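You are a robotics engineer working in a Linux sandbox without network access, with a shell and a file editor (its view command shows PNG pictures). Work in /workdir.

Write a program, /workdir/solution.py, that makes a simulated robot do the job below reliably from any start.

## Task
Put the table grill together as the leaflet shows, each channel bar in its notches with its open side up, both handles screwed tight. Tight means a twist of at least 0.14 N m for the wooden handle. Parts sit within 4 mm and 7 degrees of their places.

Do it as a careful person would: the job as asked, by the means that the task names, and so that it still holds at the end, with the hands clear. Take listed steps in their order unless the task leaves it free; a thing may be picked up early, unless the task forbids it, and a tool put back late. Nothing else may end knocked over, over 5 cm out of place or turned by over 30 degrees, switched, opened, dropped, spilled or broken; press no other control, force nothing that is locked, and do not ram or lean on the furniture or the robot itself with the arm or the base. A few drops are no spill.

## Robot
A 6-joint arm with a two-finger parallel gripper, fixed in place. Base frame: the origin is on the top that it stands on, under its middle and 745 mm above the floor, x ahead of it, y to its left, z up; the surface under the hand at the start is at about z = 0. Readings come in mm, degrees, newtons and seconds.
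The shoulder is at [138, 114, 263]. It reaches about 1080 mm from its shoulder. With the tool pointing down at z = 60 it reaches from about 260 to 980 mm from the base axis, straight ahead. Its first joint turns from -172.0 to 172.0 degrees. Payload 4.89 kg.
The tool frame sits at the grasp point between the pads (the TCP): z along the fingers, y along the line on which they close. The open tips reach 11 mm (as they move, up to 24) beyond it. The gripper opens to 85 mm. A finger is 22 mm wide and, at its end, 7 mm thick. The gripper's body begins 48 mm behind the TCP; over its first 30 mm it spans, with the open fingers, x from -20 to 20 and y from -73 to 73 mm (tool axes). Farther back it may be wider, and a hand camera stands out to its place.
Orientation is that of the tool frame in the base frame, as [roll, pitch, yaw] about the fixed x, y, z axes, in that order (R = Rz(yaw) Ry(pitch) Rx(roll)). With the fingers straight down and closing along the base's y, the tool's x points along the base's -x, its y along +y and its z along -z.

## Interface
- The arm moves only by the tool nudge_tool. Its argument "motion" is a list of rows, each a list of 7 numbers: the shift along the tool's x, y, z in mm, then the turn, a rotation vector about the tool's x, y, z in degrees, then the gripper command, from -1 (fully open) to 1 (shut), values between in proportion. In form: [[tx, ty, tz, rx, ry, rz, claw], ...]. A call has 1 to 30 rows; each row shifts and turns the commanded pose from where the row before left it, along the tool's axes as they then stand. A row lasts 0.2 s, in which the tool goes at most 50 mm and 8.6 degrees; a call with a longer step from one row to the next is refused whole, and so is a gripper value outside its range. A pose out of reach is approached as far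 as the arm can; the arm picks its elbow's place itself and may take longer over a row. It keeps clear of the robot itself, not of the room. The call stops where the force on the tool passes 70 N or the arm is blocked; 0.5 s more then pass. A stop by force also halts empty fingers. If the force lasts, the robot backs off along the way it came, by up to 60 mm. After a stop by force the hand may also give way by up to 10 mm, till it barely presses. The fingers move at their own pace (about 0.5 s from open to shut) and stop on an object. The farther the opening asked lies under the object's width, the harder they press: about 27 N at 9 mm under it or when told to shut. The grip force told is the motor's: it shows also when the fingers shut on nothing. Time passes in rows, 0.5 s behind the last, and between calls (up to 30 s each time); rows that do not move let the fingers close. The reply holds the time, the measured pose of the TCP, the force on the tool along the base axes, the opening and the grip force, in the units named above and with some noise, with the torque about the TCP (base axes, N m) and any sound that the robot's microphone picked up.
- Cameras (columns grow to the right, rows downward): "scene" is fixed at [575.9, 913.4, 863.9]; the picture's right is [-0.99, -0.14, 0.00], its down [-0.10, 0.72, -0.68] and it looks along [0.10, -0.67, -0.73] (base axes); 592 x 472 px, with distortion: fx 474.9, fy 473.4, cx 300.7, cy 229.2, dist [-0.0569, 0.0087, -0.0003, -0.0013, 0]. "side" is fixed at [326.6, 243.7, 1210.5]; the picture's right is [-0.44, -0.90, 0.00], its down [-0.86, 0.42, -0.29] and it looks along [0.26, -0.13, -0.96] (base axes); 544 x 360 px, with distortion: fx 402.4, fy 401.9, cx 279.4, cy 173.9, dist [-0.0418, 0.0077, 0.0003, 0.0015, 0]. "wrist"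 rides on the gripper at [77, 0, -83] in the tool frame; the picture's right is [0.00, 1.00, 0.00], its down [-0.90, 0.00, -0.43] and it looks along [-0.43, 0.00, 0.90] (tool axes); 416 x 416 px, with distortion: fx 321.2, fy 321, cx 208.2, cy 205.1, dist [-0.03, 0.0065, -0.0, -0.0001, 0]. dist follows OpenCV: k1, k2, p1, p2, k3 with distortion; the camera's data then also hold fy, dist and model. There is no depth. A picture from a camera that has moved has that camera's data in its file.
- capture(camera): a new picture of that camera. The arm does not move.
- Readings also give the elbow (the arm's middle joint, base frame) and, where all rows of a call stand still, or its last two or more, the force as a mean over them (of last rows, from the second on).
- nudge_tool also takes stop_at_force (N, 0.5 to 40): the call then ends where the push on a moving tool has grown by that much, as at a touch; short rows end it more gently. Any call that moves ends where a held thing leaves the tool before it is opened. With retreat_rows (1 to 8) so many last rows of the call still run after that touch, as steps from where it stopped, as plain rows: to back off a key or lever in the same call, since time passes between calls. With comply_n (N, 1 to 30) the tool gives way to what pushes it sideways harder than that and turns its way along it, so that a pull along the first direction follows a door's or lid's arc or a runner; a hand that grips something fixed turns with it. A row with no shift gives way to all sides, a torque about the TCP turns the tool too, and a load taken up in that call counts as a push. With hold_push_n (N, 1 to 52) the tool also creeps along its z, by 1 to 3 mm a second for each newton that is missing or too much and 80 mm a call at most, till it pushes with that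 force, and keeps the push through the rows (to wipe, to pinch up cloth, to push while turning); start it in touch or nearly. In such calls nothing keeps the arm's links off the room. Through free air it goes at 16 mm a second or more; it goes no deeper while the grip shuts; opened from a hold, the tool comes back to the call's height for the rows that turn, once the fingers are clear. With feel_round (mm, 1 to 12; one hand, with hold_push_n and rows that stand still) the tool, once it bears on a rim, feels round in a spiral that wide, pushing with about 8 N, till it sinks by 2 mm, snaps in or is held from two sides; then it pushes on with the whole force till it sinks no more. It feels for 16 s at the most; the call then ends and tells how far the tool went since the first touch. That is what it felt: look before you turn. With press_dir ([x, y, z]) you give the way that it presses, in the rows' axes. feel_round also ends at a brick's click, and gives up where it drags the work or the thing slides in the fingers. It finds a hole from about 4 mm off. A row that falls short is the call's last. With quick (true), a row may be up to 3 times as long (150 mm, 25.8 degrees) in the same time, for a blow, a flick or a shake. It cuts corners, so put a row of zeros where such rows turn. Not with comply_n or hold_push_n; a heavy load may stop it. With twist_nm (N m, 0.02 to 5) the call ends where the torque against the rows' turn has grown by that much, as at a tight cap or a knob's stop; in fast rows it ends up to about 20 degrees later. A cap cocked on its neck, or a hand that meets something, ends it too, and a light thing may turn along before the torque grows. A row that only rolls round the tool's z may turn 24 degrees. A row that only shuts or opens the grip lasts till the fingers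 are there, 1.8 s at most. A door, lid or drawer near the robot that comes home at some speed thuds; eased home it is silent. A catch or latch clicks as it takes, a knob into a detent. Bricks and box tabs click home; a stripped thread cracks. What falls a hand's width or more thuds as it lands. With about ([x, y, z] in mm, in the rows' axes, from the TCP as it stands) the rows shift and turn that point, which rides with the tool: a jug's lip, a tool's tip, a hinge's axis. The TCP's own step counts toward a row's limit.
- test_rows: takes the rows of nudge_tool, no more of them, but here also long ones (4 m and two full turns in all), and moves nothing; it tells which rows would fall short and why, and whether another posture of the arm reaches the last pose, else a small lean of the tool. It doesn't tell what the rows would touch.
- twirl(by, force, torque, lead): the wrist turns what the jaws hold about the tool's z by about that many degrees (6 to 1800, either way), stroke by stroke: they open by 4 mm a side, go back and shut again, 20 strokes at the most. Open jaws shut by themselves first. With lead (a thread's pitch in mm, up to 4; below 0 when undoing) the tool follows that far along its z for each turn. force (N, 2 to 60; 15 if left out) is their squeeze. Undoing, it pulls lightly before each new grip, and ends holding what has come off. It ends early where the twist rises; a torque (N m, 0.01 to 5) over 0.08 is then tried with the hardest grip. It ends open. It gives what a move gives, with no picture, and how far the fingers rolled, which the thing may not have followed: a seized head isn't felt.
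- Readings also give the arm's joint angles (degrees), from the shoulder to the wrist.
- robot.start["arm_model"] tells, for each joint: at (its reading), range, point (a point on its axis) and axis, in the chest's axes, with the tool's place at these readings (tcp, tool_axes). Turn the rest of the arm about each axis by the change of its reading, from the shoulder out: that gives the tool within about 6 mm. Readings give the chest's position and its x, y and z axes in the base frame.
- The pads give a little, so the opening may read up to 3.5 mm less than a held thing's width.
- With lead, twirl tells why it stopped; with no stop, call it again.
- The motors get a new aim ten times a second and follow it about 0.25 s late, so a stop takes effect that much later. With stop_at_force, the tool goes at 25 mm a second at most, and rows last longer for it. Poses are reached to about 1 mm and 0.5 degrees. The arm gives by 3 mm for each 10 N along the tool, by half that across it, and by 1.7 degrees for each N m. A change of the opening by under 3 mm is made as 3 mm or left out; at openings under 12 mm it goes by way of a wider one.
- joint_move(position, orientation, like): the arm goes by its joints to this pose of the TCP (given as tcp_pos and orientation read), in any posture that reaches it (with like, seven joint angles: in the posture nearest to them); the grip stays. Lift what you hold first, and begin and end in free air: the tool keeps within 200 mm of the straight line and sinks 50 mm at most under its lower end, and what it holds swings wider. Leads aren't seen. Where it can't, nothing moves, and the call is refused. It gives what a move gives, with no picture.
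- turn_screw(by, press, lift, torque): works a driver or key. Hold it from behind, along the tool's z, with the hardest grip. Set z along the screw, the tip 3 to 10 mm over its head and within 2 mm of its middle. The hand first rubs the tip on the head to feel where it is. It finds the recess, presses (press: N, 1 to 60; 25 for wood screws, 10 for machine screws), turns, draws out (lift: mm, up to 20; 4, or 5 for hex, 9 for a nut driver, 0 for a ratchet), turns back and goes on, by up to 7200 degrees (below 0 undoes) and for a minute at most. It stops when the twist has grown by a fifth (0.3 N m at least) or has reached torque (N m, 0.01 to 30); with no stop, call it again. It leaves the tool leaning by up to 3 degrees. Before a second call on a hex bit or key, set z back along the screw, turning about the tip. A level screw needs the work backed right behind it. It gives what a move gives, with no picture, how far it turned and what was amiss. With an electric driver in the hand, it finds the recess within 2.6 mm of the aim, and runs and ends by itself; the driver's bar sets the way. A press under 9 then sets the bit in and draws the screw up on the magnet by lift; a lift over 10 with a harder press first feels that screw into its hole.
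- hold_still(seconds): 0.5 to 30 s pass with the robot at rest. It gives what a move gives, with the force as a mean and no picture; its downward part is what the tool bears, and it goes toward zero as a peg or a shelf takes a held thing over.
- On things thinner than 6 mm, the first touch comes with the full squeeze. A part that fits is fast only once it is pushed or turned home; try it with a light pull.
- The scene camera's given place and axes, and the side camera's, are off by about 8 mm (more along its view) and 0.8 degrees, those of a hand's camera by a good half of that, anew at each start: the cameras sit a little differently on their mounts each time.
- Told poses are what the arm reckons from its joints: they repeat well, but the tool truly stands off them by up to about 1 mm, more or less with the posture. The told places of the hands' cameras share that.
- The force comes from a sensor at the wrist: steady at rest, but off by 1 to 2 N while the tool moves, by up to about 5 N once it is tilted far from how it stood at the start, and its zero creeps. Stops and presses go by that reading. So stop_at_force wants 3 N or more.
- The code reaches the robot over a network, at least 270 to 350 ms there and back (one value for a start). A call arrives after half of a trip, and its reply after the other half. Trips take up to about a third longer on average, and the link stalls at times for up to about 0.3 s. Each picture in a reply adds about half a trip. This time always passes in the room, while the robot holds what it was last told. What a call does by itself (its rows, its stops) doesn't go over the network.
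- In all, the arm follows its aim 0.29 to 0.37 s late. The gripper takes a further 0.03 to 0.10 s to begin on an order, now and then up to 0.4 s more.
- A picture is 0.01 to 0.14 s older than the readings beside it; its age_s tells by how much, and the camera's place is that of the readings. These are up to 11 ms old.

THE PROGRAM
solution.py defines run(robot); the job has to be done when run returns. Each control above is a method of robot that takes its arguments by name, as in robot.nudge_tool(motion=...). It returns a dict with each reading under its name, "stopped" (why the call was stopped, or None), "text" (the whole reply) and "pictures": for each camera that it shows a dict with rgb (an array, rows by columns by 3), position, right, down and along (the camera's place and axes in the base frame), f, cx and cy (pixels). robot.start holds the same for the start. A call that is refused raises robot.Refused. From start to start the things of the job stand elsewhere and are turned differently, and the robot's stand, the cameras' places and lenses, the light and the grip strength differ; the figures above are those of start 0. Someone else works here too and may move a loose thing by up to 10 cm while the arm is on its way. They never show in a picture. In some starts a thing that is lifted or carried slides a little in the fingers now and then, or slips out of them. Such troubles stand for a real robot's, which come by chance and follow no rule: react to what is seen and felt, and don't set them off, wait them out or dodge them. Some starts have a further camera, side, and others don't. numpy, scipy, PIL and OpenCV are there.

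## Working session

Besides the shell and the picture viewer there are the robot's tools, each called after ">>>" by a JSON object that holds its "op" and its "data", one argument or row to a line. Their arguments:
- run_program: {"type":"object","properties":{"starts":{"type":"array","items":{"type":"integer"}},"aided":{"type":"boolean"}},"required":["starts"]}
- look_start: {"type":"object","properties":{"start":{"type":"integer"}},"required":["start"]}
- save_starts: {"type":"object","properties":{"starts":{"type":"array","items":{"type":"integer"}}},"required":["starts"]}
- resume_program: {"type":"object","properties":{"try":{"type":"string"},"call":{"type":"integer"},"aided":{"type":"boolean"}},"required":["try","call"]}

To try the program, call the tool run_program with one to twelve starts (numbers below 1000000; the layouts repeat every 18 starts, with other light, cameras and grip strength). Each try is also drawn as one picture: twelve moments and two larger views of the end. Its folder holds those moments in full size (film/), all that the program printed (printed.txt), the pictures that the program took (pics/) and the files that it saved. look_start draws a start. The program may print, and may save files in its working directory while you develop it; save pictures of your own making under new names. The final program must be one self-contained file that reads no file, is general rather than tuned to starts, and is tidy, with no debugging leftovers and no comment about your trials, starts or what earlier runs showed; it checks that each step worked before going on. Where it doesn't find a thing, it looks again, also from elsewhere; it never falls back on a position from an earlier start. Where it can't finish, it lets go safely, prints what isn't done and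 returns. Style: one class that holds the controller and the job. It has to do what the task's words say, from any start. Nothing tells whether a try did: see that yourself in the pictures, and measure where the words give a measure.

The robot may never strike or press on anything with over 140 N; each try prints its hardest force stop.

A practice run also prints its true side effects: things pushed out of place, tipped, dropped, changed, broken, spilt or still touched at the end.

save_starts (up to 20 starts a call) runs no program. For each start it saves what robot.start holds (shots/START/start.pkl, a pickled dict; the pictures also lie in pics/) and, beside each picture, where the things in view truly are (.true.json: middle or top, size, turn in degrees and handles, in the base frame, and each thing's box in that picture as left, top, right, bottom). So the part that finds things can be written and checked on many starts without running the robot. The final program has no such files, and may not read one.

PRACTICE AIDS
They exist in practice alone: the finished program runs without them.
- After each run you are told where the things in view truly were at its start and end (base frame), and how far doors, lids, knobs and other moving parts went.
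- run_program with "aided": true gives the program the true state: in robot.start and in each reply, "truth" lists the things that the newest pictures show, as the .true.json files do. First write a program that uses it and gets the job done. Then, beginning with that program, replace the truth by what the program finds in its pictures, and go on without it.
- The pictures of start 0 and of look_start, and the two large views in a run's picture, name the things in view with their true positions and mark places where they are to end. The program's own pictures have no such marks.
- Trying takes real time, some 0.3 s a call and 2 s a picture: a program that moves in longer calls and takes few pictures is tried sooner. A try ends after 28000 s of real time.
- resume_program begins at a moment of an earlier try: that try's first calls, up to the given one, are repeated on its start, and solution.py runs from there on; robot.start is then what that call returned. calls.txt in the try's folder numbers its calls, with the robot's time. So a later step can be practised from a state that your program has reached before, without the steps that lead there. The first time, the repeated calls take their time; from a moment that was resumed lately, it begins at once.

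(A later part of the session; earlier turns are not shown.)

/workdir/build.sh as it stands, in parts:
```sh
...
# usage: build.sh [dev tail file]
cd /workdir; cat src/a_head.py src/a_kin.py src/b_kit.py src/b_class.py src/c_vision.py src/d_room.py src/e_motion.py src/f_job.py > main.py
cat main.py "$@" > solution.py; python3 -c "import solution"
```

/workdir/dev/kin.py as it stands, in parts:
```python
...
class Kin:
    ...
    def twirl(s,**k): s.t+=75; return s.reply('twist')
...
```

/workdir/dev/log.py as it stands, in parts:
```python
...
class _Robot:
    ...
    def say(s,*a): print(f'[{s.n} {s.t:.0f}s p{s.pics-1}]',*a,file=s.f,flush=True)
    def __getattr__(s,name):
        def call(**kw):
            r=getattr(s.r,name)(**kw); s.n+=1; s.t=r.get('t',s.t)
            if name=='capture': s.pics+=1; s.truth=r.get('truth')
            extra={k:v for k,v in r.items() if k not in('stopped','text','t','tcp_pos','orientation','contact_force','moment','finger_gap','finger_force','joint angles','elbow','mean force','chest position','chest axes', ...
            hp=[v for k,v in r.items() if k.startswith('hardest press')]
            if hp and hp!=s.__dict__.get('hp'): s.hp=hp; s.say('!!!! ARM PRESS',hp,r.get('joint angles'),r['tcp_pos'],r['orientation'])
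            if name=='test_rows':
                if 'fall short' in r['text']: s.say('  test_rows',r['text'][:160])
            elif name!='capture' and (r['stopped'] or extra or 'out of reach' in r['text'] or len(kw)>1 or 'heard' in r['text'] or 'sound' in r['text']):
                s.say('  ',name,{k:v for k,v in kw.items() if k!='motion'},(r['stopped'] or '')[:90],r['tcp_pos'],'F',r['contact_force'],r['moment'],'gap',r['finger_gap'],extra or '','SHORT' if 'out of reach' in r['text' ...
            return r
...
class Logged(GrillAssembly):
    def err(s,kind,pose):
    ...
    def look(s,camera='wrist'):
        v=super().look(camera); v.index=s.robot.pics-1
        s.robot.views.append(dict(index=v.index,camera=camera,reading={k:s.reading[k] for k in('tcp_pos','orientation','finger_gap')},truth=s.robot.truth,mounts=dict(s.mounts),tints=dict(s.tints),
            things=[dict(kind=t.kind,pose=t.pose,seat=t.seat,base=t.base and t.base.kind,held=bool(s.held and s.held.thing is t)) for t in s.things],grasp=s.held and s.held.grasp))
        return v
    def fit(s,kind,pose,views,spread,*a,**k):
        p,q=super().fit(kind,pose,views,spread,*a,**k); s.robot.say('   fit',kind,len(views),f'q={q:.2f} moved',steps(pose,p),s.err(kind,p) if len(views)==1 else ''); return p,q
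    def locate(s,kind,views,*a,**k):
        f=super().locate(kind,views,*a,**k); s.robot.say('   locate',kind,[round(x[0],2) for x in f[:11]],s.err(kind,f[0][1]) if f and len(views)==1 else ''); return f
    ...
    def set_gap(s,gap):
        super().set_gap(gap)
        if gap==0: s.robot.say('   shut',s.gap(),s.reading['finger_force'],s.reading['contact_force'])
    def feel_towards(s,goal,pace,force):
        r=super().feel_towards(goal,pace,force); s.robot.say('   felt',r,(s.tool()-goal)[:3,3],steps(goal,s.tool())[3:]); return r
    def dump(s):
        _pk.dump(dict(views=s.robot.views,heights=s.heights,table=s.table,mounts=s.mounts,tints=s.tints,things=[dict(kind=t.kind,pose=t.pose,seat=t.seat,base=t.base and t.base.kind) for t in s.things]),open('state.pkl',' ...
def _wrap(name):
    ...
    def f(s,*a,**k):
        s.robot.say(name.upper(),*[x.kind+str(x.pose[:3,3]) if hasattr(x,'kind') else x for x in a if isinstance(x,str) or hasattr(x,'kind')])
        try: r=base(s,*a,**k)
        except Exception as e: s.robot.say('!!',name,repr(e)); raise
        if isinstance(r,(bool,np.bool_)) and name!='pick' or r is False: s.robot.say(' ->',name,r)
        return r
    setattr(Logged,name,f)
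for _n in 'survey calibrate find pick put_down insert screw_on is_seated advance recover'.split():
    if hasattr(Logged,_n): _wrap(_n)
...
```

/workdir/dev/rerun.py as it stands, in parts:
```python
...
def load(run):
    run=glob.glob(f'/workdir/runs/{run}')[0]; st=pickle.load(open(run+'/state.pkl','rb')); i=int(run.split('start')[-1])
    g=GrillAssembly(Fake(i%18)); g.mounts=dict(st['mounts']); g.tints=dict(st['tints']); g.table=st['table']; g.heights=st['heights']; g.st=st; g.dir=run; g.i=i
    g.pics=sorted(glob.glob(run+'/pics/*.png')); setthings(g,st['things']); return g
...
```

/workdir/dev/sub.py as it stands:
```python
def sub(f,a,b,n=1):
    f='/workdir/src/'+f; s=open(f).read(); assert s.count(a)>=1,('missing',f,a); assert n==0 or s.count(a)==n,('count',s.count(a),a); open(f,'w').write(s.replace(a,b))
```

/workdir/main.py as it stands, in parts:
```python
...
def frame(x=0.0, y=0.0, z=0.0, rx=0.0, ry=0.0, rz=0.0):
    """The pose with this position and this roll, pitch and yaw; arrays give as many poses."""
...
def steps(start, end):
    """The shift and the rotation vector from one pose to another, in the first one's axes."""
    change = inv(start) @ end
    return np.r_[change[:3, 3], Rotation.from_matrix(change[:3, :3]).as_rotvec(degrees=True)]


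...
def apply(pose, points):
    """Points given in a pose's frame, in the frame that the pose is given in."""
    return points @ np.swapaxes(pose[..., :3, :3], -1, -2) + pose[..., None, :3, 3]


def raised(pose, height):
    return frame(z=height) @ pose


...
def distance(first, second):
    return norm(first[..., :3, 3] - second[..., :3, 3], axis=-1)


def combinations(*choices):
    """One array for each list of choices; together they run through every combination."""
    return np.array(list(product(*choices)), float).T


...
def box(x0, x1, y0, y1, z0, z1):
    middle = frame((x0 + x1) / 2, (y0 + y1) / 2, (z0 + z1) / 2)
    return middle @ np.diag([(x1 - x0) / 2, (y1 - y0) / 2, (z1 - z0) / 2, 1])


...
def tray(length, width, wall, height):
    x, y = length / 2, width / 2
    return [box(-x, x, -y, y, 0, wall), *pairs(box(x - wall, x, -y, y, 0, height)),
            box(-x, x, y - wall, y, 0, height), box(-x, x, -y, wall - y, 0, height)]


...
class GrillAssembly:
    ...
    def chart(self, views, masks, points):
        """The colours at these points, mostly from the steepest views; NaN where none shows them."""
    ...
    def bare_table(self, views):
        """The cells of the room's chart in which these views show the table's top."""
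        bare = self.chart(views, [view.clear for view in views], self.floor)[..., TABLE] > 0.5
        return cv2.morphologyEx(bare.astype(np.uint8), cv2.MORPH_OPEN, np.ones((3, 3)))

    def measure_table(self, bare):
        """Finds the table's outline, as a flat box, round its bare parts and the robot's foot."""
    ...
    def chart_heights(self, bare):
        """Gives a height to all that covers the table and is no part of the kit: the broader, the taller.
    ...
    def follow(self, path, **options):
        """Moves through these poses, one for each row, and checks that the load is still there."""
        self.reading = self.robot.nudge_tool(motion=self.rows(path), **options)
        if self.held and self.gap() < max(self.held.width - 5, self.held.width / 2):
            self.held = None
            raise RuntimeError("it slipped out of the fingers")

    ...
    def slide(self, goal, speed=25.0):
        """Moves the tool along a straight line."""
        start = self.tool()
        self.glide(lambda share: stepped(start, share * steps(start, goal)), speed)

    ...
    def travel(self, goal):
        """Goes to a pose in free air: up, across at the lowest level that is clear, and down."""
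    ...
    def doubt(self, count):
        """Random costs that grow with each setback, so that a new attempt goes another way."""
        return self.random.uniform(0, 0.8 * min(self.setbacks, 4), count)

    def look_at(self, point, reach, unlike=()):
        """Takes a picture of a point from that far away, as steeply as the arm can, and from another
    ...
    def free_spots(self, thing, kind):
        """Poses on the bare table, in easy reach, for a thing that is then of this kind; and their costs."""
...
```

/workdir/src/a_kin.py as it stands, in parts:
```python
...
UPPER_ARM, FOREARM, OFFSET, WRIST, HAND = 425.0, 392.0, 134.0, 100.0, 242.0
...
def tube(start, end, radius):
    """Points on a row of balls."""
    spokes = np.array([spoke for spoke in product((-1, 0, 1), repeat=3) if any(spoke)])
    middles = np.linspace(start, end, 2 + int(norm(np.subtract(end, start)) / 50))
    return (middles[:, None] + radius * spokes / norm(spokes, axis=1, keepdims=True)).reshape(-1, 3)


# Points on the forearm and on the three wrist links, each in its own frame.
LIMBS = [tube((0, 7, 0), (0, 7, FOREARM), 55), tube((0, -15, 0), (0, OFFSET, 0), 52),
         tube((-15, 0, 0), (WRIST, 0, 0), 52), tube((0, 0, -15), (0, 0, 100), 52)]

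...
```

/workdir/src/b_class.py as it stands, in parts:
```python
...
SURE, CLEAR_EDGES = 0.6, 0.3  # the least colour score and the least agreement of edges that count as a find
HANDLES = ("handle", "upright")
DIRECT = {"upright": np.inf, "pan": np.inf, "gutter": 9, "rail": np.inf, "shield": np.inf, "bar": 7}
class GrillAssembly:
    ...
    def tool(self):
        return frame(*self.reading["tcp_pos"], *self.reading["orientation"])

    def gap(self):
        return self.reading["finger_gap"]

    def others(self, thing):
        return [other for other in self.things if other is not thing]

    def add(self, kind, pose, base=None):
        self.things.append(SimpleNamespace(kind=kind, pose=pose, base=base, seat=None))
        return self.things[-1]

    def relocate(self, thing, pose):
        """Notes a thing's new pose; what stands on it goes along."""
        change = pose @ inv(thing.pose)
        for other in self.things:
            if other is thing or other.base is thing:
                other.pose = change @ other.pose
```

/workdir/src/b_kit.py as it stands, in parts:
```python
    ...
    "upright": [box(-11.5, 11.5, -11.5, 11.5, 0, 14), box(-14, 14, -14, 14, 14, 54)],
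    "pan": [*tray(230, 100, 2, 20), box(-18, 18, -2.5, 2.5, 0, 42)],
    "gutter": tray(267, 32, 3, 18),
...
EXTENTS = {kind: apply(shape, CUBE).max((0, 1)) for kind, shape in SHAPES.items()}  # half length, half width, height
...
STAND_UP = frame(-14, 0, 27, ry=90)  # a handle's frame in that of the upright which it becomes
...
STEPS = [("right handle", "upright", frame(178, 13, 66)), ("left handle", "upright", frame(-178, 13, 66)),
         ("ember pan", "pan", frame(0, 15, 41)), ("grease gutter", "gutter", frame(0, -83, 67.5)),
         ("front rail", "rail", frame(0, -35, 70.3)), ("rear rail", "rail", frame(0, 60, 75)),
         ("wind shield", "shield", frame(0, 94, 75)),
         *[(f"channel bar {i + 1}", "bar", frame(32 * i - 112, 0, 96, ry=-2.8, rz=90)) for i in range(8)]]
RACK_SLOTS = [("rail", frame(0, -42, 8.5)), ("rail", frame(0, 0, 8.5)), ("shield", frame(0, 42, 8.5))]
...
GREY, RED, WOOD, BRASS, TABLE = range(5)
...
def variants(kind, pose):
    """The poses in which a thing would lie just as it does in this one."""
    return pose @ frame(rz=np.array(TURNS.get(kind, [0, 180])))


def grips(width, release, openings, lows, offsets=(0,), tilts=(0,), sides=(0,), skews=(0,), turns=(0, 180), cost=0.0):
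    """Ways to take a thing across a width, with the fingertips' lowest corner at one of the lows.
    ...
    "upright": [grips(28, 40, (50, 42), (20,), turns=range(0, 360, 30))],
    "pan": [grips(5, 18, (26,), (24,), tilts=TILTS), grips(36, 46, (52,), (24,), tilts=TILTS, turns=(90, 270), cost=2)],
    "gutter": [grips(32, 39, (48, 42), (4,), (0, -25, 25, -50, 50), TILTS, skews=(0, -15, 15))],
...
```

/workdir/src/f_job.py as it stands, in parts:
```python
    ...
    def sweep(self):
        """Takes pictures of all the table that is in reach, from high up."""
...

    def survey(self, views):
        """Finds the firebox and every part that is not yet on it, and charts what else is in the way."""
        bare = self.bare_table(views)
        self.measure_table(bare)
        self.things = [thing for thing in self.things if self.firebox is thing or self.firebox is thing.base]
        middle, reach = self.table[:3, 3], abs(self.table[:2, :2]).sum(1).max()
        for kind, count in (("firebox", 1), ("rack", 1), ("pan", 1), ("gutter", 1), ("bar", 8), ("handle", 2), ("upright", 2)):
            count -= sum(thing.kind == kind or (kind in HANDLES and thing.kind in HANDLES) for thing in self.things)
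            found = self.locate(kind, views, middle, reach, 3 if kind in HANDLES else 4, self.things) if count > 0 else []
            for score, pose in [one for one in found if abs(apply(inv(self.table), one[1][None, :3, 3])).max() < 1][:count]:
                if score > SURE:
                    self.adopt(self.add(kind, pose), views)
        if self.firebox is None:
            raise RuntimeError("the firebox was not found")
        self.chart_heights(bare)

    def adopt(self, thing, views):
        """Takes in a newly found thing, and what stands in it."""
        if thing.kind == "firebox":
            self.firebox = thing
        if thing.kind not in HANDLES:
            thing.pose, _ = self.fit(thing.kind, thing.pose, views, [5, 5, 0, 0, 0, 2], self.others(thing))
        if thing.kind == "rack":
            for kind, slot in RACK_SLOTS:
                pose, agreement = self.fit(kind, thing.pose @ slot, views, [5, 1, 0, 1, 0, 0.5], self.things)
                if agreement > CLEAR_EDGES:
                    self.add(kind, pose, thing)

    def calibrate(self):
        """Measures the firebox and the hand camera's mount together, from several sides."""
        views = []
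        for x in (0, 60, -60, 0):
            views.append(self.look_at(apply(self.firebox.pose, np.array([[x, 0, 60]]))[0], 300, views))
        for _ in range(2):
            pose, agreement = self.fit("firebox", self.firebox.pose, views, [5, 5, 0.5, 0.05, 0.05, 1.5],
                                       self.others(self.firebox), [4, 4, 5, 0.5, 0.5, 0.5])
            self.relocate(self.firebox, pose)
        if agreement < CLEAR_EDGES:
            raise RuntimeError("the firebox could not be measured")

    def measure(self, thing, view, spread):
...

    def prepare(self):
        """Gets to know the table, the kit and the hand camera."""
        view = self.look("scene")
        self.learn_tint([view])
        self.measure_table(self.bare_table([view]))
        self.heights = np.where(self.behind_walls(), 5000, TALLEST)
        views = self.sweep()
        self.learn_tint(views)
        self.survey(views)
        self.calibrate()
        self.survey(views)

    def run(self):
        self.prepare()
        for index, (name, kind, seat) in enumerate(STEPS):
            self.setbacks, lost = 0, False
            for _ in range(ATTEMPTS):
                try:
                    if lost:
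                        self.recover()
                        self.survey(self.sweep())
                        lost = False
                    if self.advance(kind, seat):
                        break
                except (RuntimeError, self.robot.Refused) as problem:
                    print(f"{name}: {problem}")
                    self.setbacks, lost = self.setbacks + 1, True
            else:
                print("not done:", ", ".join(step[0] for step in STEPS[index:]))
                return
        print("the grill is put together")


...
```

```bash
cd /workdir && cp -r src dev/src_015 && python3 - <<'E'
import sys; sys.path.insert(0,'dev')
from sub import sub
sub('src/a_kin.py','''LIMBS = [tube((0, 7, 0), (0, 7, FOREARM), 55), tube((0, -15, 0), (0, OFFSET, 0), 52),
         tube((-15, 0, 0), (WRIST, 0, 0), 52), tube((0, 0, -15), (0, 0, 100), 52)]''','''LIMBS = [tube((0, 7, 0), (0, 7, FOREARM), 68), tube((0, -20, 0), (0, OFFSET + 15, 0), 68),
         tube((-20, 0, 0), (WRIST + 15, 0, 0), 68), tube((0, 0, -20), (0, 0, 90), 64)]''')
sub('src/a_kin.py','/ 50))','/ 40))')
sub('src/a_kin.py','# Points on the forearm and on the three wrist links, each in its own frame.','# Points a safe way out from the forearm and from the three wrist links, each in its own frame.')
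sub('src/b_kit.py','[*tray(230, 100, 2, 20), box(-18, 18, -2.5, 2.5, 0, 42)]','[*tray(230, 100, 2, 23), box(-18, 18, -3, 3, 0, 42)]')
sub('src/b_kit.py','frame(0, 15, 41)','frame(0, 15, 40.5)')
sub('src/b_kit.py','grips(5, 18, (26,)','grips(6, 18, (26,)')
s=open('src/f_job.py').read()
head=s[:s.index('    def survey(self, views):')]
new='''    def survey(self, views):
        """Finds the firebox and every part that is not yet on it, and charts what else is in the way."""
        bare = self.bare_table(views)
        self.measure_table(bare)
        self.things = [thing for thing in self.things if self.firebox is thing or self.firebox is thing.base]
        middle, reach = self.table[:3, 3], abs(self.table[:2, :2]).sum(1).max()
        for kind, count in (("firebox", 1), ("rack", 1), ("pan", 1), ("gutter", 1), ("bar", 8), ("handle", 2), ("upright", 2)):
            count -= sum(thing.kind == kind or (kind in HANDLES and thing.kind in HANDLES) for thing in self.things)
            found = self.locate(kind, views, middle, reach, 3 if kind in HANDLES else 4, self.things) if count > 0 else []
            for score, pose in [one for one in found if abs(apply(inv(self.table), one[1][None, :3, 3])).max() < 1][:count]:
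                if score > SURE:
                    self.adopt(self.add(kind, pose), views)
        if self.firebox is None:
            raise RuntimeError("the firebox was not found")
        self.chart_heights(bare)

    def adopt(self, thing, views):
        """Takes in a newly found thing, and what stands in it."""
        if thing.kind == "firebox":
            self.firebox = thing
        if thing.kind not in HANDLES:
            self.measure(thing, views, [5, 5, 0, 0, 0, 2])
        if thing.kind == "rack":
            for kind, slot in RACK_SLOTS:
                pose, agreement = self.fit(kind, thing.pose @ slot, views, [5, 1, 0, 1, 0, 0.5], self.things)
                if agreement > CLEAR_EDGES:
                    self.add(kind, pose, thing)

    def view_firebox(self, count):
        """Takes pictures of the firebox from so many sides."""
        views = []
        for x in (0, 50, -50, 0)[:count]:
            views.append(self.look_at(apply(self.firebox.pose, np.array([[x, 0, 60]]))[0], 310, views))
        return views

    def calibrate(self):
        """Measures the firebox and the hand camera's mount together."""
        views = self.view_firebox(4)
        if not all(self.measure(self.firebox, views, [5, 5, 0, 0, 0, 1.5], [4, 4, 5, 0.5, 0.5, 0.5]) for _ in range(2)):
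            raise RuntimeError("the firebox could not be measured")

    def measure(self, thing, views, spread, mount_spread=(0,) * 6):
        """Corrects a thing's pose from views in which it is expected, and tells whether it is there."""
        pose, agreement = self.fit(thing.kind, thing.pose, views, spread, self.others(thing), mount_spread)
        if agreement > CLEAR_EDGES:
            self.relocate(thing, pose)
        return agreement > CLEAR_EDGES

    def sight(self, thing, view):
        """Finds a thing again in a view, even if it has been moved; tells whether it did."""
        if thing.base is not None:
            return self.measure(thing.base, [view], [2, 2, 0, 0, 0, 1]) and self.measure(thing, [view], [4, 1, 0.5, 0.5, 0.5, 0.5])
        known = [other for other in self.others(thing) if other.base is not thing]
        found = self.locate(thing.kind, [view], thing.pose[:3, 3], 125, 1.5 if thing.kind in HANDLES else 2.5, known, 0.001)
        if not found or found[0][0] < SURE:
            return False
        self.relocate(thing, found[0][1])
        return thing.kind in HANDLES or self.measure(thing, [view], [3, 3, 0, 0, 0, 2])

    def find(self, thing):
        """Goes to look at a thing, if need be from several sides."""
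        views = []
        for reach in (170 + 1.2 * EXTENTS[thing.kind][0], 400, 400):
            views.append(self.look_at(thing.pose[:3, 3] + [0, 0, EXTENTS[thing.kind][2] / 2], reach, views))
            if self.sight(thing, views[-1]):
                return
        raise RuntimeError(f"the {thing.kind} is not where it was")

    def is_there(self, thing, view):
        """Tells from a close view, which may show only a part of it, whether a thing is still in its place."""
        if thing.base is not None or thing is self.firebox:
            return self.fit(thing.kind, thing.pose, [view], [1.5, 1.5, 0.5, 0, 0, 0.4], self.others(thing))[1] > CLEAR_EDGES
        inside = EXTENTS[thing.kind] * combinations(np.linspace(-0.8, 0.8, 17), (-0.4, 0, 0.4), (0.4,)).T
        bare = self.chart([view], [view.clear], apply(thing.pose, inside)[None])[..., TABLE]
        return (bare > 0.5).sum() <= 0.3 * np.isfinite(bare).sum()

    # ----------------------------------------------------------------------------------- handling

    def lift(self, height):
        """Raises the hand, and stops if what it holds is caught."""
        if self.feel_towards(raised(self.tool(), height), 4, 10):
            raise RuntimeError("something holds it down")

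    def pick(self, thing, way):
        """Grips a thing and lifts it; tells whether it was still there."""
        goal = thing.pose @ way.approach
        self.set_gap(way.opening)
        self.travel(raised(goal, 50))
        if not self.is_there(thing, self.look()):
            self.setbacks += 1
            return False
        if self.feel_towards(goal, 4, 6) and distance(self.tool(), goal) > 3:
            raise RuntimeError("the fingers met something")
        grasp = way.hold @ inv(way.approach) @ inv(thing.pose) @ self.tool()
        grasp[:3, :3], grasp[1, 3] = way.hold[:3, :3], way.hold[1, 3]
        self.set_gap(0)
        if abs(self.gap() - way.width) > min(3, way.width / 2):
            raise RuntimeError("the fingers did not shut on it")
        self.held = SimpleNamespace(thing=thing, grasp=grasp, width=way.width, release=way.release)
        if thing.base is not self.firebox:
            thing.home = thing.pose, thing.base
        self.lift(45)
        thing.base = None
        return True

    def let_go(self, base):
        """Leaves the held thing on a base, and raises the fingers off it."""
        held, self.held = self.held, None
        held.thing.pose, held.thing.base = self.tool() @ inv(held.grasp), base
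        self.set_gap(held.release)
        self.lift(45)

    def lower(self, goal, slack):
        """Lowers the held thing towards a pose of the tool, feeling round for the way in while it
        stays more than the slack above it. Gives the height that remains."""
        self.slide(raised(goal, 36), 15)
        if not (self.feel_towards(raised(goal, 14), 4, 5) or self.feel_towards(raised(goal, -9), 1.5, 4)):
            raise RuntimeError("there is nothing under it")
        before, height = np.inf, self.tool()[2, 3] - goal[2, 3]
        while slack < height < before - 1.5:
            self.follow([self.tool()] * 5, hold_push_n=8, feel_round=5, press_dir=(-self.tool()[2, :3]).tolist())
            before, height = height, self.tool()[2, 3] - goal[2, 3]
        return height

    def put_down(self, target, base=None):
        """Sets the held thing down on the table or in the rack."""
        goal, thing = target @ self.held.grasp, self.held.thing
        self.travel(raised(goal, 45))
        self.lower(goal, 6 if base else np.inf)
        self.let_go(base)
        thing.pose = target

    def hover(self, seat):
        """Brings the held thing over its seat, checks both, and gives the tool's pose at the seat."""
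        held = self.held
        self.travel(raised(self.firebox.pose @ seat @ held.grasp, 45))
        view = self.look()
        held.thing.pose = self.tool() @ inv(held.grasp)
        if not self.is_there(self.firebox, view):
            raise RuntimeError("the firebox is not where it was")
        if held.thing.kind not in HANDLES:
            self.fit(held.thing.kind, held.thing.pose, [view], [3, 0.3, 1.5, 0, 1.5, 0], self.others(held.thing))
        return self.firebox.pose @ seat @ held.grasp

    def insert(self, seat):
        """Lowers the held part into its seat and lets go; tells whether it was felt to go right in."""
        for tries_left in (2, 1, 0):
            height = self.lower(self.hover(seat), 2)
            if height < (2 if tries_left else 7):
                self.let_go(self.firebox)
                return height < 2
            self.lift(45 - height)
        raise RuntimeError("it does not go in")

    def screw_on(self, seat):
        """Sets the held handle on its stud and screws it tight."""
        thing, goal = self.held.thing, self.hover(seat)
        if self.lower(goal, 6.5) > 6.5:
            raise RuntimeError("the handle did not find its stud")
        self.held = None
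        thing.pose, thing.base = self.firebox.pose @ seat, self.firebox
        for _ in range(4):
            self.reading = self.robot.twirl(by=720, force=15, torque=0.25, lead=1.25)
            if self.reading["stopped"]:
                break
        tight = "twist" in str(self.reading["stopped"]) and self.tool()[2, 3] - goal[2, 3] < 3
        self.set_gap(44)
        self.lift(45)
        return tight

    def is_seated(self, thing, seat, felt):
        """Measures the firebox anew, and tells whether a part on it sits in its seat."""
        views = self.view_firebox(2)
        if not self.measure(self.firebox, views, [2, 2, 0, 0, 0, 0.7]):
            raise RuntimeError("the firebox is not where it was")
        if thing.kind in HANDLES:
            return felt
        if felt:
            thing.pose = self.firebox.pose @ seat
        if not self.measure(thing, views, [3, 0.5, 0.5, 0.3, 0.2, 0.2] if felt else [4, 2, 3, 1, 1.5, 1]):
            thing.base = None
            raise RuntimeError(f"the {thing.kind} is not on the firebox")
        error = steps(self.firebox.pose @ seat, thing.pose)
        return norm(error[:3]) < 3 and norm(error[3:]) < 5

    def advance(self, kind, seat):
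        """Moves one part of this kind on towards its seat, and tells whether it now sits there."""
        loose = [thing for thing in self.things if thing.seat is None and thing.kind in (HANDLES if kind in HANDLES else [kind])]
        if not loose:
            raise RuntimeError("none is in sight")
        thing = loose[np.argmin([norm(one.pose[:3, 3] - self.shoulder) / 150 - 9 * (one.base is self.firebox) - 6 * (one.kind == "upright")
                                 for one in loose] + self.doubt(len(loose)))]
        if thing.base is not self.firebox:
            self.find(thing)
        direct = thing.kind == kind and self.plan(thing, variants(kind, self.firebox.pose @ seat), limit=DIRECT[kind])
        if direct:
            way, target = direct
            seat = inv(self.firebox.pose) @ target
            if self.pick(thing, way) and self.is_seated(thing, seat, (self.screw_on if kind == "upright" else self.insert)(seat)):
                thing.seat = seat
            return thing.seat is not None
        spots, costs = self.free_spots(thing, kind)
        standing = thing.kind == "handle" and self.plan(thing, spots @ STAND_UP, costs)
        plan = standing or self.plan(thing, *self.free_spots(thing, thing.kind))
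        if not plan:
            raise RuntimeError("there is no way to grip it")
        if self.pick(thing, plan[0]):
            self.put_down(plan[1])
            if standing:
                thing.kind, thing.pose = "upright", plan[1] @ inv(STAND_UP)
        return False

    def free_hand(self):
        """Puts back what the hand holds, or lets go of it where it is caught, and raises the hand."""
        if self.held and self.held.thing.base is None:
            self.lift(30)
            self.put_down(*self.held.thing.home)
        elif self.held:
            self.feel_towards(self.held.thing.pose @ self.held.grasp, 1.5, 15)
            self.let_go(self.held.thing.base)
        elif self.tool()[2, 3] < 200:
            self.set_gap(min(85, self.gap() + 8))
            self.lift(45)

    def recover(self):
        """Frees the hand after a setback, and finds everything anew."""
        self.free_hand()
        self.find(self.firebox)
        self.calibrate()
        self.survey(self.sweep())

'''
tail=s[s.index('    def prepare(self):'):].replace("                        self.survey(self.sweep())\n","")
open('src/f_job.py','w').write(head+new+tail)
sub('src/b_class.py','base=base, seat=None','base=base, home=None, seat=None')
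s=open('dev/log.py').read()
s=s.replace("'survey calibrate find pick put_down insert screw_on is_seated advance recover'","'survey calibrate find pick put_down insert screw_on is_seated is_there advance recover'")
s=s.replace("s.err(kind,p) if len(views)==1 else ''); return p,q","s.err(kind,p) if len(views)<5 else ''); return p,q")
s=s.replace("(r['stopped'] or '')[:90],","(r['stopped'] or '').replace('the force on the tool changed by as much as was asked','PUSH').replace('stopped in ','').split('; the commanded')[0][:150],")
s=s.replace("""    def feel_towards(s,goal,pace,force):
        r=super().feel_towards(goal,pace,force); s.robot.say('   felt',r,(s.tool()-goal)[:3,3],steps(goal,s.tool())[3:]); return r
""","""    def lower(s,goal,slack):
        h=super().lower(goal,slack); s.robot.say('   lowered',s.held.thing.kind,steps(goal@inv(s.held.grasp),s.tool()@inv(s.held.grasp))); return h
    def hover(s,seat):
        g=super().hover(seat); s.robot.say('   held',s.held.thing.kind,s.err(s.held.thing.kind,s.held.thing.pose),'fb',s.err('firebox',s.firebox.pose)); return g
""")
s=s.replace("or len(kw)>1 or","or (len(kw)>1 and 'stop_at_force' not in kw) or")
s=s.replace("if isinstance(r,(bool,np.bool_)) and name!='pick' or r is False: s.robot.say(' ->',name,r)","if isinstance(r,(bool,np.bool_)) and not r: s.robot.say(' ->',name,r)")
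s=s.replace("        s.robot.say(name.upper(),","        if name not in('is_there','is_seated','insert','screw_on'): s.robot.say(name.upper(),")
open('dev/log.py','w').write(s)
E
cat > dev/j_nohandles.py <<'E'
del STEPS[:2]
E
./build.sh dev/log.py dev/j_nohandles.py; cat dev/kin.py
```

```text
"""kinematic stand-in robot with perfect perception, to exercise the planner and the job's logic"""
import sys,os; sys.path.insert(0,'/workdir'); sys.path.insert(0,'/workdir/dev')
from off import Fake,truth,glob,pickle,time
import solution as S
from solution import *
class Kin:
    class Refused(Exception): pass
    def __init__(s,i):
        s.start=Fake(i).start; s.T=frame(*s.start['tcp_pos'],*s.start['orientation']); s.g=85.; s.t=0; s.width=0
    def reply(s,stopped=None):
        return dict(stopped=stopped,text='',t=s.t,tcp_pos=s.T[:3,3].round(1).tolist(),orientation=Rotation.from_matrix(s.T[:3,:3]).as_euler('xyz',degrees=True).tolist(),finger_gap=s.g,finger_force=0,contact_force=[0,0,0],moment=[0,0,0])
    def nudge_tool(s,motion,**k):
        assert 1<=len(motion)<=30,len(motion)
        for r in motion:
            assert norm(r[:3])<=50 and norm(r[3:6])<=8.6,r
            s.T=stepped(s.T,np.array(r[:6])); s.g=max((1-r[6])*42.5,s.width if r[6]==1 else 0); s.t+=0.2
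        s.t+=0.85
        return s.reply()
    def test_rows(s,motion):
        T=s.T; s.t+=.35
        for r in motion: T=stepped(T,np.array(r[:6]))
        q=joints_for(T,np.array([60,0,263.]))
        return dict(text='would fall short' if q[0]<(-106 if q[1]<5 else -108.5) else 'ok',stopped=None)
    def capture(s,camera): s.t+=.6; return dict(pictures={camera:s.start['pictures'][camera]},text='',stopped=None)
    def twirl(s,**k): s.t+=75; return s.reply('twist')
class Blind(S.Logged):
    def fit(s,kind,pose,*a,**k): return pose,0.6
    def sight(s,*a): return True
    def look(s,camera='wrist'):
        s.robot.capture(camera=camera); return SimpleNamespace(told=s.tool()@s.camera,camera=camera)
    def pick(s,thing,way): s.robot.r.width=way.width; return super().pick(thing,way)
    def feel_towards(s,goal,pace,force):
        if pace<2: goal=raised(goal,{1.5:12 if force==4 else 8,1.2:4}[pace])
        return GrillAssembly.feel_towards(s,goal,pace,force) or pace<2
    def survey(s,v): pass
    def prepare(s):
        v=GrillAssembly.look(s,'scene'); s.learn_tint([v]); s.measure_table(s.bare_table([v])); s.heights=np.where(s.behind_walls(),5000,TALLEST)
        s.robot.say('views',len(s.sweep()))
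        TT=truth(s.i)
        for t in TT: s.add(t.kind,t.pose)
        s.firebox=[t for t in s.things if t.kind=='firebox'][0]; rack=[t for t in s.things if t.kind=='rack'][0]
        for t in s.things:
            if t.kind in('rail','shield'): t.base=rack
            elif s.shake and t.kind not in('firebox','rack') and s.shake.random()<0.25:
                for k in range(30):
                    P=frame(*s.shake.uniform(-70,70,2))@t.pose@frame(rz=s.shake.uniform(-20,20))
                    if distance_to(s.solid(s.others(t)),apply(P,EDGES[t.kind][0][::5])).min()>25 and norm(P[:2,3]-[60,0])<max(1000,norm(t.pose[:2,3]-[60,0])): t.pose=P; break
        f=sorted(glob.glob(f'/workdir/dev/rooms/{s.i}.pkl'))
        if f: s.table,s.heights=pickle.load(open(f[0],'rb'))
        else: s.heights=np.where(s.behind_walls(),5000,0)
        s.calibrate()
if __name__=='__main__':
    os.makedirs('/workdir/v/kin',exist_ok=True); os.chdir('/workdir/v/kin')
    for a in sys.argv[1:]:
        i=int(a); t0=time.time(); g=Blind(S._Robot(Kin(i%18))); g.i=i%18; g.shake=np.random.default_rng(i) if i>=18 else None
        g.run(); os.replace('log.txt',f'log{i}.txt'); print(i,'sim',round(g.robot.t),'calls',g.robot.n,'cpu',round(time.time()-t0),'stagings',open(f'log{i}.txt').read().count('PUT_DOWN')-2,flush=True)Traceback (most recent call last):
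  File "<stdin>", line 3, in <module>
  File "/workdir/dev/sub.py", line 2, in sub
    f='/workdir/src/'+f; s=open(f).read(); assert s.count(a)>=1,('missing',f,a); assert n==0 or s.count(a)==n,('count',s.count(a),a); open(f,'w').write(s.replace(a,b))
                           ~~~~^^^
FileNotFoundError: [Errno 2] No such file or directory: '/workdir/src/src/a_kin.py'
```

```bash
ls -t /tmp/bash_jobs.$UID/ | head -3; for d in $(ls -t /tmp/bash_jobs.$UID/ | head -2); do ls -la /tmp/bash_jobs.$UID/$d; done; cd /workdir; sed -i "s#f='/workdir/src/'+f#f='/workdir/'+(f if '/' in f else 'src/'+f)#" dev/sub.py
```

```text
75bb55e351e0
total 20
drwx------ 2 agent agent 4096 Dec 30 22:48 .
drwx------ 3 agent agent 4096 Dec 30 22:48 ..
-rw-r--r-- 1 agent agent    5 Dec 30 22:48 pid
-rw-r--r-- 1 agent agent    0 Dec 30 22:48 stderr
-rw-r--r-- 1 agent agent   13 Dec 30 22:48 stdout
-rw-r--r-- 1 agent agent  312 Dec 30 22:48 waiter
```

```bash
cd /workdir && cat > /tmp/new_job.txt <<'E'
    def survey(self, views):
        """Finds the firebox and every part that is not yet on it, and charts what else is in the way."""
        bare = self.bare_table(views)
        self.measure_table(bare)
        self.things = [thing for thing in self.things if self.firebox is thing or self.firebox is thing.base]
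        middle, reach = self.table[:3, 3], abs(self.table[:2, :2]).sum(1).max()
        for kind, count in (("firebox", 1), ("rack", 1), ("pan", 1), ("gutter", 1), ("bar", 8), ("handle", 2), ("upright", 2)):
            count -= sum(thing.kind == kind or (kind in HANDLES and thing.kind in HANDLES) for thing in self.things)
            found = self.locate(kind, views, middle, reach, 3 if kind in HANDLES else 4, self.things) if count > 0 else []
            for score, pose in [one for one in found if abs(apply(inv(self.table), one[1][None, :3, 3])).max() < 1][:count]:
                if score > SURE:
                    self.adopt(self.add(kind, pose), views)
        if self.firebox is None:
            raise RuntimeError("the firebox was not found")
        self.chart_heights(bare)

    def adopt(self, thing, views):
        """Takes in a newly found thing, and what stands in it."""
        if thing.kind == "firebox":
            self.firebox = thing
        if thing.kind not in HANDLES:
            self.measure(thing, views, [5, 5, 0, 0, 0, 2])
        if thing.kind == "rack":
            for kind, slot in RACK_SLOTS:
                pose, agreement = self.fit(kind, thing.pose @ slot, views, [5, 1, 0, 1, 0, 0.5], self.things)
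                if agreement > CLEAR_EDGES:
                    self.add(kind, pose, thing)

    def view_firebox(self, count):
        """Takes pictures of the firebox from so many sides."""
        views = []
        for x in (0, 50, -50, 0)[:count]:
            views.append(self.look_at(apply(self.firebox.pose, np.array([[x, 0, 60]]))[0], 310, views))
        return views

    def calibrate(self):
        """Measures the firebox and the hand camera's mount together."""
        views = self.view_firebox(4)
        if not all(self.measure(self.firebox, views, [5, 5, 0, 0, 0, 1.5], [4, 4, 5, 0.5, 0.5, 0.5]) for _ in range(2)):
            raise RuntimeError("the firebox could not be measured")

    def measure(self, thing, views, spread, mount_spread=(0,) * 6):
        """Corrects a thing's pose from views in which it is expected, and tells whether it is there."""
        pose, agreement = self.fit(thing.kind, thing.pose, views, spread, self.others(thing), mount_spread)
        if agreement > CLEAR_EDGES:
            self.relocate(thing, pose)
        return agreement > CLEAR_EDGES

    def sight(self, thing, view):
        """Finds a thing again in a view, even if it has been moved; tells whether it did."""
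        if thing.base is not None:
            return self.measure(thing.base, [view], [2, 2, 0, 0, 0, 1]) and self.measure(thing, [view], [4, 1, 0.5, 0.5, 0.5, 0.5])
        known = [other for other in self.others(thing) if other.base is not thing]
        found = self.locate(thing.kind, [view], thing.pose[:3, 3], 125, 1.5 if thing.kind in HANDLES else 2.5, known, 0.001)
        if not found or found[0][0] < SURE:
            return False
        self.relocate(thing, min(variants(thing.kind, found[0][1]), key=lambda pose: abs(steps(thing.pose, pose)[5])))
        return thing.kind in HANDLES or self.measure(thing, [view], [3, 3, 0, 0, 0, 2])

    def find(self, thing):
        """Goes to look at a thing, if need be from several sides."""
        views = []
        for reach in (170 + 1.2 * EXTENTS[thing.kind][0], 400, 400):
            views.append(self.look_at(thing.pose[:3, 3] + [0, 0, EXTENTS[thing.kind][2] / 2], reach, views))
            if self.sight(thing, views[-1]):
                return
        raise RuntimeError(f"the {thing.kind} is not where it was")

    def is_there(self, thing, view):
        """Tells from a close view, which may show only a part of it, whether a thing is still in its place."""
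        if thing.base is not None or thing is self.firebox:
            return self.fit(thing.kind, thing.pose, [view], [1.5, 1.5, 0.5, 0, 0, 0.4], self.others(thing))[1] > CLEAR_EDGES
        inside = EXTENTS[thing.kind] * combinations(np.linspace(-0.8, 0.8, 17), (-0.4, 0, 0.4), (0.4,)).T
        bare = self.chart([view], [view.clear], apply(thing.pose, inside)[None])[..., TABLE]
        return (bare > 0.5).sum() <= 0.3 * np.isfinite(bare).sum()

    # ----------------------------------------------------------------------------------- handling

    def lift(self, height):
        """Raises the hand, and stops if what it holds is caught."""
        if self.feel_towards(raised(self.tool(), height), 4, 10):
            raise RuntimeError("something holds it down")

    def pick(self, thing, way):
        """Grips a thing and lifts it; tells whether it was still there."""
        goal = thing.pose @ way.approach
        self.set_gap(way.opening)
        self.travel(raised(goal, 50))
        if not self.is_there(thing, self.look()):
            self.setbacks += 1
            return False
        if self.feel_towards(goal, 4, 6) and distance(self.tool(), goal) > 3:
            raise RuntimeError("the fingers met something")
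        grasp = way.hold @ inv(way.approach) @ inv(thing.pose) @ self.tool()
        grasp[:3, :3] = way.hold[:3, :3]
        self.set_gap(0)
        if abs(self.gap() - way.width) > min(3, way.width / 2):
            raise RuntimeError("the fingers did not shut on it")
        self.held = SimpleNamespace(thing=thing, grasp=grasp, width=way.width, release=way.release)
        if thing.base is not self.firebox:
            thing.home = thing.pose, thing.base
        self.lift(45)
        thing.base = None
        return True

    def let_go(self, base):
        """Leaves the held thing on a base, and raises the fingers off it."""
        held, self.held = self.held, None
        held.thing.pose, held.thing.base = self.tool() @ inv(held.grasp), base
        self.set_gap(held.release)
        self.lift(45)

    def lower(self, goal, slack):
        """Lowers the held thing towards a pose of the tool, feeling round for the way in while it
        stays more than the slack above it. Gives the height that remains."""
        self.slide(raised(goal, 36), 15)
        if not (self.feel_towards(raised(goal, 14), 4, 5) or self.feel_towards(raised(goal, -9), 1.5, 4)):
            raise RuntimeError("there is nothing under it")
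        before, height = np.inf, self.tool()[2, 3] - goal[2, 3]
        while slack < height < before - 1.5:
            self.follow([self.tool()] * 5, hold_push_n=8, feel_round=5, press_dir=(-self.tool()[2, :3]).tolist())
            before, height = height, self.tool()[2, 3] - goal[2, 3]
        return height

    def put_down(self, target, base=None):
        """Sets the held thing down on the table or in the rack."""
        goal, thing = target @ self.held.grasp, self.held.thing
        self.travel(raised(goal, 45))
        self.lower(goal, 6 if base else np.inf)
        self.let_go(base)
        thing.pose = target

    def hover(self, seat):
        """Brings the held thing over its seat, checks both, and gives the tool's pose at the seat."""
        held = self.held
        self.travel(raised(self.firebox.pose @ seat @ held.grasp, 45))
        view = self.look()
        held.thing.pose = self.tool() @ inv(held.grasp)
        if not self.is_there(self.firebox, view):
            raise RuntimeError("the firebox is not where it was")
        if held.thing.kind not in HANDLES:
            self.fit(held.thing.kind, held.thing.pose, [view], [3, 0.3, 1.5, 0, 1.5, 0], self.others(held.thing))
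        return self.firebox.pose @ seat @ held.grasp

    def insert(self, seat):
        """Lowers the held part into its seat and lets go; tells whether it was felt to go right in."""
        for tries_left in (2, 1, 0):
            height = self.lower(self.hover(seat), 2)
            if height < (2 if tries_left else 7):
                self.let_go(self.firebox)
                return height < 2
            self.lift(45 - height)
        raise RuntimeError("it does not go in")

    def screw_on(self, seat):
        """Sets the held handle on its stud and screws it tight."""
        thing, goal = self.held.thing, self.hover(seat)
        if self.lower(goal, 6.5) > 6.5:
            raise RuntimeError("the handle did not find its stud")
        self.held = None
        thing.pose, thing.base = self.firebox.pose @ seat, self.firebox
        for _ in range(4):
            self.reading = self.robot.twirl(by=720, force=15, torque=0.25, lead=1.25)
            if self.reading["stopped"]:
                break
        tight = "twist" in str(self.reading["stopped"]) and self.tool()[2, 3] - goal[2, 3] < 3
        self.set_gap(44)
        self.lift(45)
        return tight

    def is_seated(self, thing, seat, felt):
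        """Measures the firebox anew, and tells whether a part on it sits in its seat."""
        views = self.view_firebox(2)
        if not self.measure(self.firebox, views, [2, 2, 0, 0, 0, 0.7]):
            raise RuntimeError("the firebox is not where it was")
        if thing.kind in HANDLES:
            return felt
        if felt:
            thing.pose = self.firebox.pose @ seat
        if not self.measure(thing, views, [3, 0.5, 0.5, 0.3, 0.2, 0.2] if felt else [4, 2, 3, 1, 1.5, 1]):
            thing.base = None
            raise RuntimeError(f"the {thing.kind} is not on the firebox")
        error = steps(self.firebox.pose @ seat, thing.pose)
        return norm(error[:3]) < 3 and norm(error[3:]) < 5

    def advance(self, kind, seat):
        """Moves one part of this kind on towards its seat, and tells whether it now sits there."""
        loose = [thing for thing in self.things if thing.seat is None and thing.kind in (HANDLES if kind in HANDLES else [kind])]
        if not loose:
            raise RuntimeError("none is in sight")
        thing = loose[np.argmin([norm(one.pose[:3, 3] - self.shoulder) / 150 - 9 * (one.base is self.firebox) - 6 * (one.kind == "upright")
                                 for one in loose] + self.doubt(len(loose)))]
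        if thing.base is not self.firebox:
            self.find(thing)
        direct = thing.kind == kind and self.plan(thing, variants(kind, self.firebox.pose @ seat), limit=DIRECT[kind])
        if direct:
            way, target = direct
            seat = inv(self.firebox.pose) @ target
            if self.pick(thing, way) and self.is_seated(thing, seat, (self.screw_on if kind == "upright" else self.insert)(seat)):
                thing.seat = seat
            return thing.seat is not None
        spots, costs = self.free_spots(thing, kind)
        standing = thing.kind == "handle" and self.plan(thing, spots @ STAND_UP, costs)
        plan = standing or self.plan(thing, *self.free_spots(thing, thing.kind))
        if not plan:
            raise RuntimeError("there is no way to grip it")
        if self.pick(thing, plan[0]):
            self.put_down(plan[1])
            if standing:
                thing.kind, thing.pose = "upright", plan[1] @ inv(STAND_UP)
        return False

    def free_hand(self):
        """Puts back what the hand holds, or lets go of it where it is caught, and raises the hand."""
        if self.held and self.held.thing.base is None:
            self.lift(30)
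            self.put_down(*self.held.thing.home)
        elif self.held:
            self.feel_towards(self.held.thing.pose @ self.held.grasp, 1.5, 15)
            self.let_go(self.held.thing.base)
        elif self.tool()[2, 3] < 200:
            self.set_gap(min(85, self.gap() + 8))
            self.lift(45)

    def recover(self):
        """Frees the hand after a setback, and finds everything anew."""
        self.free_hand()
        self.find(self.firebox)
        self.calibrate()
        self.survey(self.sweep())

E
cat > /tmp/e1.py <<'E'
import sys; sys.path.insert(0,'dev')
from sub import sub
sub('a_kin.py','''LIMBS = [tube((0, 7, 0), (0, 7, FOREARM), 55), tube((0, -15, 0), (0, OFFSET, 0), 52),
         tube((-15, 0, 0), (WRIST, 0, 0), 52), tube((0, 0, -15), (0, 0, 100), 52)]''','''LIMBS = [tube((0, 7, 0), (0, 7, FOREARM), 68), tube((0, -20, 0), (0, OFFSET + 15, 0), 68),
         tube((-20, 0, 0), (WRIST + 15, 0, 0), 68), tube((0, 0, -20), (0, 0, 90), 64)]''')
sub('a_kin.py','/ 50))','/ 40))')
sub('a_kin.py','# Points on the forearm and on the three wrist links, each in its own frame.','# Points a safe way out from the forearm and from the three wrist links, each in its own frame.')
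sub('b_kit.py','[*tray(230, 100, 2, 20), box(-18, 18, -2.5, 2.5, 0, 42)]','[*tray(230, 100, 2, 23), box(-18, 18, -3, 3, 0, 42)]')
sub('b_kit.py','frame(0, 15, 41)','frame(0, 15, 40.5)')
sub('b_kit.py','grips(5, 18, (26,)','grips(6, 18, (26,)')
s=open('src/f_job.py').read()
head=s[:s.index('    def survey(self, views):')]
tail=s[s.index('    def prepare(self):'):].replace("                        self.survey(self.sweep())\n","")
open('src/f_job.py','w').write(head+open('/tmp/new_job.txt').read()+tail)
sub('b_class.py','base=base, seat=None','base=base, home=None, seat=None')
s=open('dev/log.py').read()
s=s.replace("'survey calibrate find pick put_down insert screw_on is_seated advance recover'","'survey calibrate find pick put_down insert screw_on is_seated is_there advance recover'")
s=s.replace("s.err(kind,p) if len(views)==1 else ''); return p,q","s.err(kind,p) if len(views)<5 else ''); return p,q")
s=s.replace("(r['stopped'] or '')[:90],","(r['stopped'] or '').replace('the force on the tool changed by as much as was asked','PUSH').replace('stopped in ','').split('; the commanded')[0][:150],")
s=s.replace("""    def feel_towards(s,goal,pace,force):
        r=super().feel_towards(goal,pace,force); s.robot.say('   felt',r,(s.tool()-goal)[:3,3],steps(goal,s.tool())[3:]); return r
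""","""    def lower(s,goal,slack):
        h=super().lower(goal,slack); s.robot.say('   lowered',s.held.thing.kind,steps(goal@inv(s.held.grasp),s.tool()@inv(s.held.grasp))); return h
    def hover(s,seat):
        g=super().hover(seat); s.robot.say('   held',s.held.thing.kind,s.err(s.held.thing.kind,s.held.thing.pose),'fb',s.err('firebox',s.firebox.pose)); return g
""")
s=s.replace("or len(kw)>1 or","or (len(kw)>1 and 'stop_at_force' not in kw) or")
s=s.replace("{k:v for k,v in kw.items() if k!='motion'}","[f'{k}={v}' for k,v in kw.items() if k in('stop_at_force','feel_round','comply_n')]")
s=s.replace("if isinstance(r,(bool,np.bool_)) and name!='pick' or r is False: s.robot.say(' ->',name,r)","if isinstance(r,(bool,np.bool_)) and not r: s.robot.say(' ->',name,r)")
s=s.replace("        s.robot.say(name.upper(),","        if name not in('is_there','is_seated','insert','screw_on'): s.robot.say(name.upper(),")
open('dev/log.py','w').write(s)
E
python3 /tmp/e1.py && ./build.sh dev/log.py dev/j_nohandles.py && python3 - <<'E'
import pickle,glob
for i in range(6):
    st=pickle.load(open(f'/workdir/runs/015_start{i}/state.pkl','rb')); import os; os.makedirs('/workdir/dev/rooms',exist_ok=True); pickle.dump((st['table'],st['heights']),open(f'/workdir/dev/rooms/{i}.pkl','wb'))
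E
python3 - <<'E'
s=open('/workdir/dev/kin.py').read()
s=s.replace("""        if pace<2: goal=raised(goal,{1.5:12 if force==4 else 8,1.2:4}[pace])
""","""        if pace<2: goal=raised(goal,9)
""").replace("    def sight(s,*a): return True\n","    def sight(s,*a): return True\n    def is_there(s,*a): return True\n")
open('/workdir/dev/kin.py','w').write(s)
E
./build.sh dev/log.py; (python3 dev/kin.py 0 1 2 3 4 5 6 7 8 & python3 dev/kin.py 9 10 11 12 13 14 15 16 17; wait) 2>&1 | tail -50
```

```text
14 sim 1095 calls 530 cpu 6 stagings -1
the grill is put together
5 sim 1043 calls 506 cpu 5 stagings 0
the grill is put together
15 sim 1089 calls 520 cpu 6 stagings 0
the grill is put together
6 sim 1045 calls 507 cpu 5 stagings 0
the grill is put together
16 sim 1080 calls 517 cpu 8 stagings 1
the grill is put together
7 sim 1106 calls 533 cpu 7 stagings -1
/workdir/solution.py:588: RuntimeWarning: invalid value encountered in cast
  index = np.clip(np.rint((points[..., :2] - self.floor[0, 0, :2]) / CELL).astype(int), 0, len(self.floor) - 1)
channel bar 8: no free way for the arm
channel bar 8: no free way for the arm
Traceback (most recent call last):
  File "/workdir/dev/kin.py", line 57, in <module>
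    g.run(); os.replace('log.txt',f'log{i}.txt'); print(i,'sim',round(g.robot.t),'calls',g.robot.n,'cpu',round(time.time()-t0),'stagings',open(f'log{i}.txt').read().count('PUT_DOWN')-2,flush=True)
    ~~~~~^^
  File "/workdir/solution.py", line 1027, in run
    self.recover()
    ~~~~~~~~~~~~^^
  File "/workdir/solution.py", line 1103, in f
    try: r=base(s,*a,**k)
           ~~~~^^^^^^^^^^
  File "/workdir/solution.py", line 1003, in recover
    self.free_hand()
    ~~~~~~~~~~~~~~^^
  File "/workdir/solution.py", line 993, in free_hand
    self.put_down(*self.held.thing.home)
    ~~~~~~~~~~~~~^^^^^^^^^^^^^^^^^^^^^^^
  File "/workdir/solution.py", line 1103, in f
    try: r=base(s,*a,**k)
           ~~~~^^^^^^^^^^
  File "/workdir/solution.py", line 904, in put_down
    self.travel(raised(goal, 45))
    ~~~~~~~~~~~^^^^^^^^^^^^^^^^^^
  File "/workdir/solution.py", line 677, in travel
    if np.isfinite([first, last]).all() and all(
                                            ~~~^
  File "/workdir/solution.py", line 678, in <genexpr>
    self.clearance(np.linspace(a, b, 2 + int(abs(b - a) @ JOINT_SWEEP / 35)), self.gap(), things,
                                         ~~~^^^^^^^^^^^^^^^^^^^^^^^^^^^^^^^
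ValueError: cannot convert float NaN to integer
the grill is put together
8 sim 1059 calls 517 cpu 7 stagings 0
```

```bash
cd /workdir && grep -c "" v/kin/log*.txt | tr '\n' ' '; grep "!! adv" v/kin/log*.txt | cut -c1-120 | head -20; grep -B12 -m1 "no free way" v/kin/log.txt | cut -c1-220
```

```text
v/kin/log0.txt:134 v/kin/log1.txt:134 v/kin/log10.txt:104 v/kin/log11.txt:125 v/kin/log12.txt:125 v/kin/log13.txt:125 v/kin/log14.txt:125 v/kin/log15.txt:125 v/kin/log16.txt:134 v/kin/log2.txt:125 v/kin/log3.txt:134 v/kin/log4.txt:125 v/kin/log5.txt:125 v/kin/log6.txt:125 v/kin/log7.txt:138 v/kin/log8.txt:125 v/kin/log9.txt:187 v/kin/log10.txt:[173 449s p32] !! advance RuntimeError('there is no way to grip it')
v/kin/log10.txt:[226 527s p49] !! advance RuntimeError('there is no way to grip it')
v/kin/log10.txt:[279 610s p66] !! advance RuntimeError('there is no way to grip it')
v/kin/log10.txt:[332 689s p83] !! advance RuntimeError('there is no way to grip it')
v/kin/log10.txt:[385 766s p100] !! advance RuntimeError('there is no way to grip it')
v/kin/log10.txt:[438 842s p117] !! advance RuntimeError('there is no way to grip it')
v/kin/log10.txt:[491 919s p134] !! advance RuntimeError('there is no way to grip it')
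v/kin/log10.txt:[544 995s p151] !! advance RuntimeError('there is no way to grip it')
v/kin/log7.txt:[487 992s p90] !! advance RuntimeError('no free way for the arm')
v/kin/log7.txt:[552 1098s p108] !! advance RuntimeError('no free way for the arm')
v/kin/log9.txt:[504 1038s p92] !! advance RuntimeError('there is no way to grip it')
v/kin/log9.txt:[557 1113s p109] !! advance RuntimeError('there is no way to grip it')
v/kin/log9.txt:[612 1202s p126] !! advance RuntimeError('there is no way to grip it')
v/kin/log9.txt:[665 1284s p143] !! advance RuntimeError('there is no way to grip it')
v/kin/log9.txt:[718 1365s p160] !! advance RuntimeError('there is no way to grip it')
v/kin/log9.txt:[773 1451s p177] !! advance RuntimeError('there is no way to grip it')
v/kin/log9.txt:[826 1528s p194] !! advance RuntimeError('there is no way to grip it')
v/kin/log9.txt:[879 1611s p211] !! advance RuntimeError('there is no way to grip it')grep: v/kin/log.txt: No such file or directory
```

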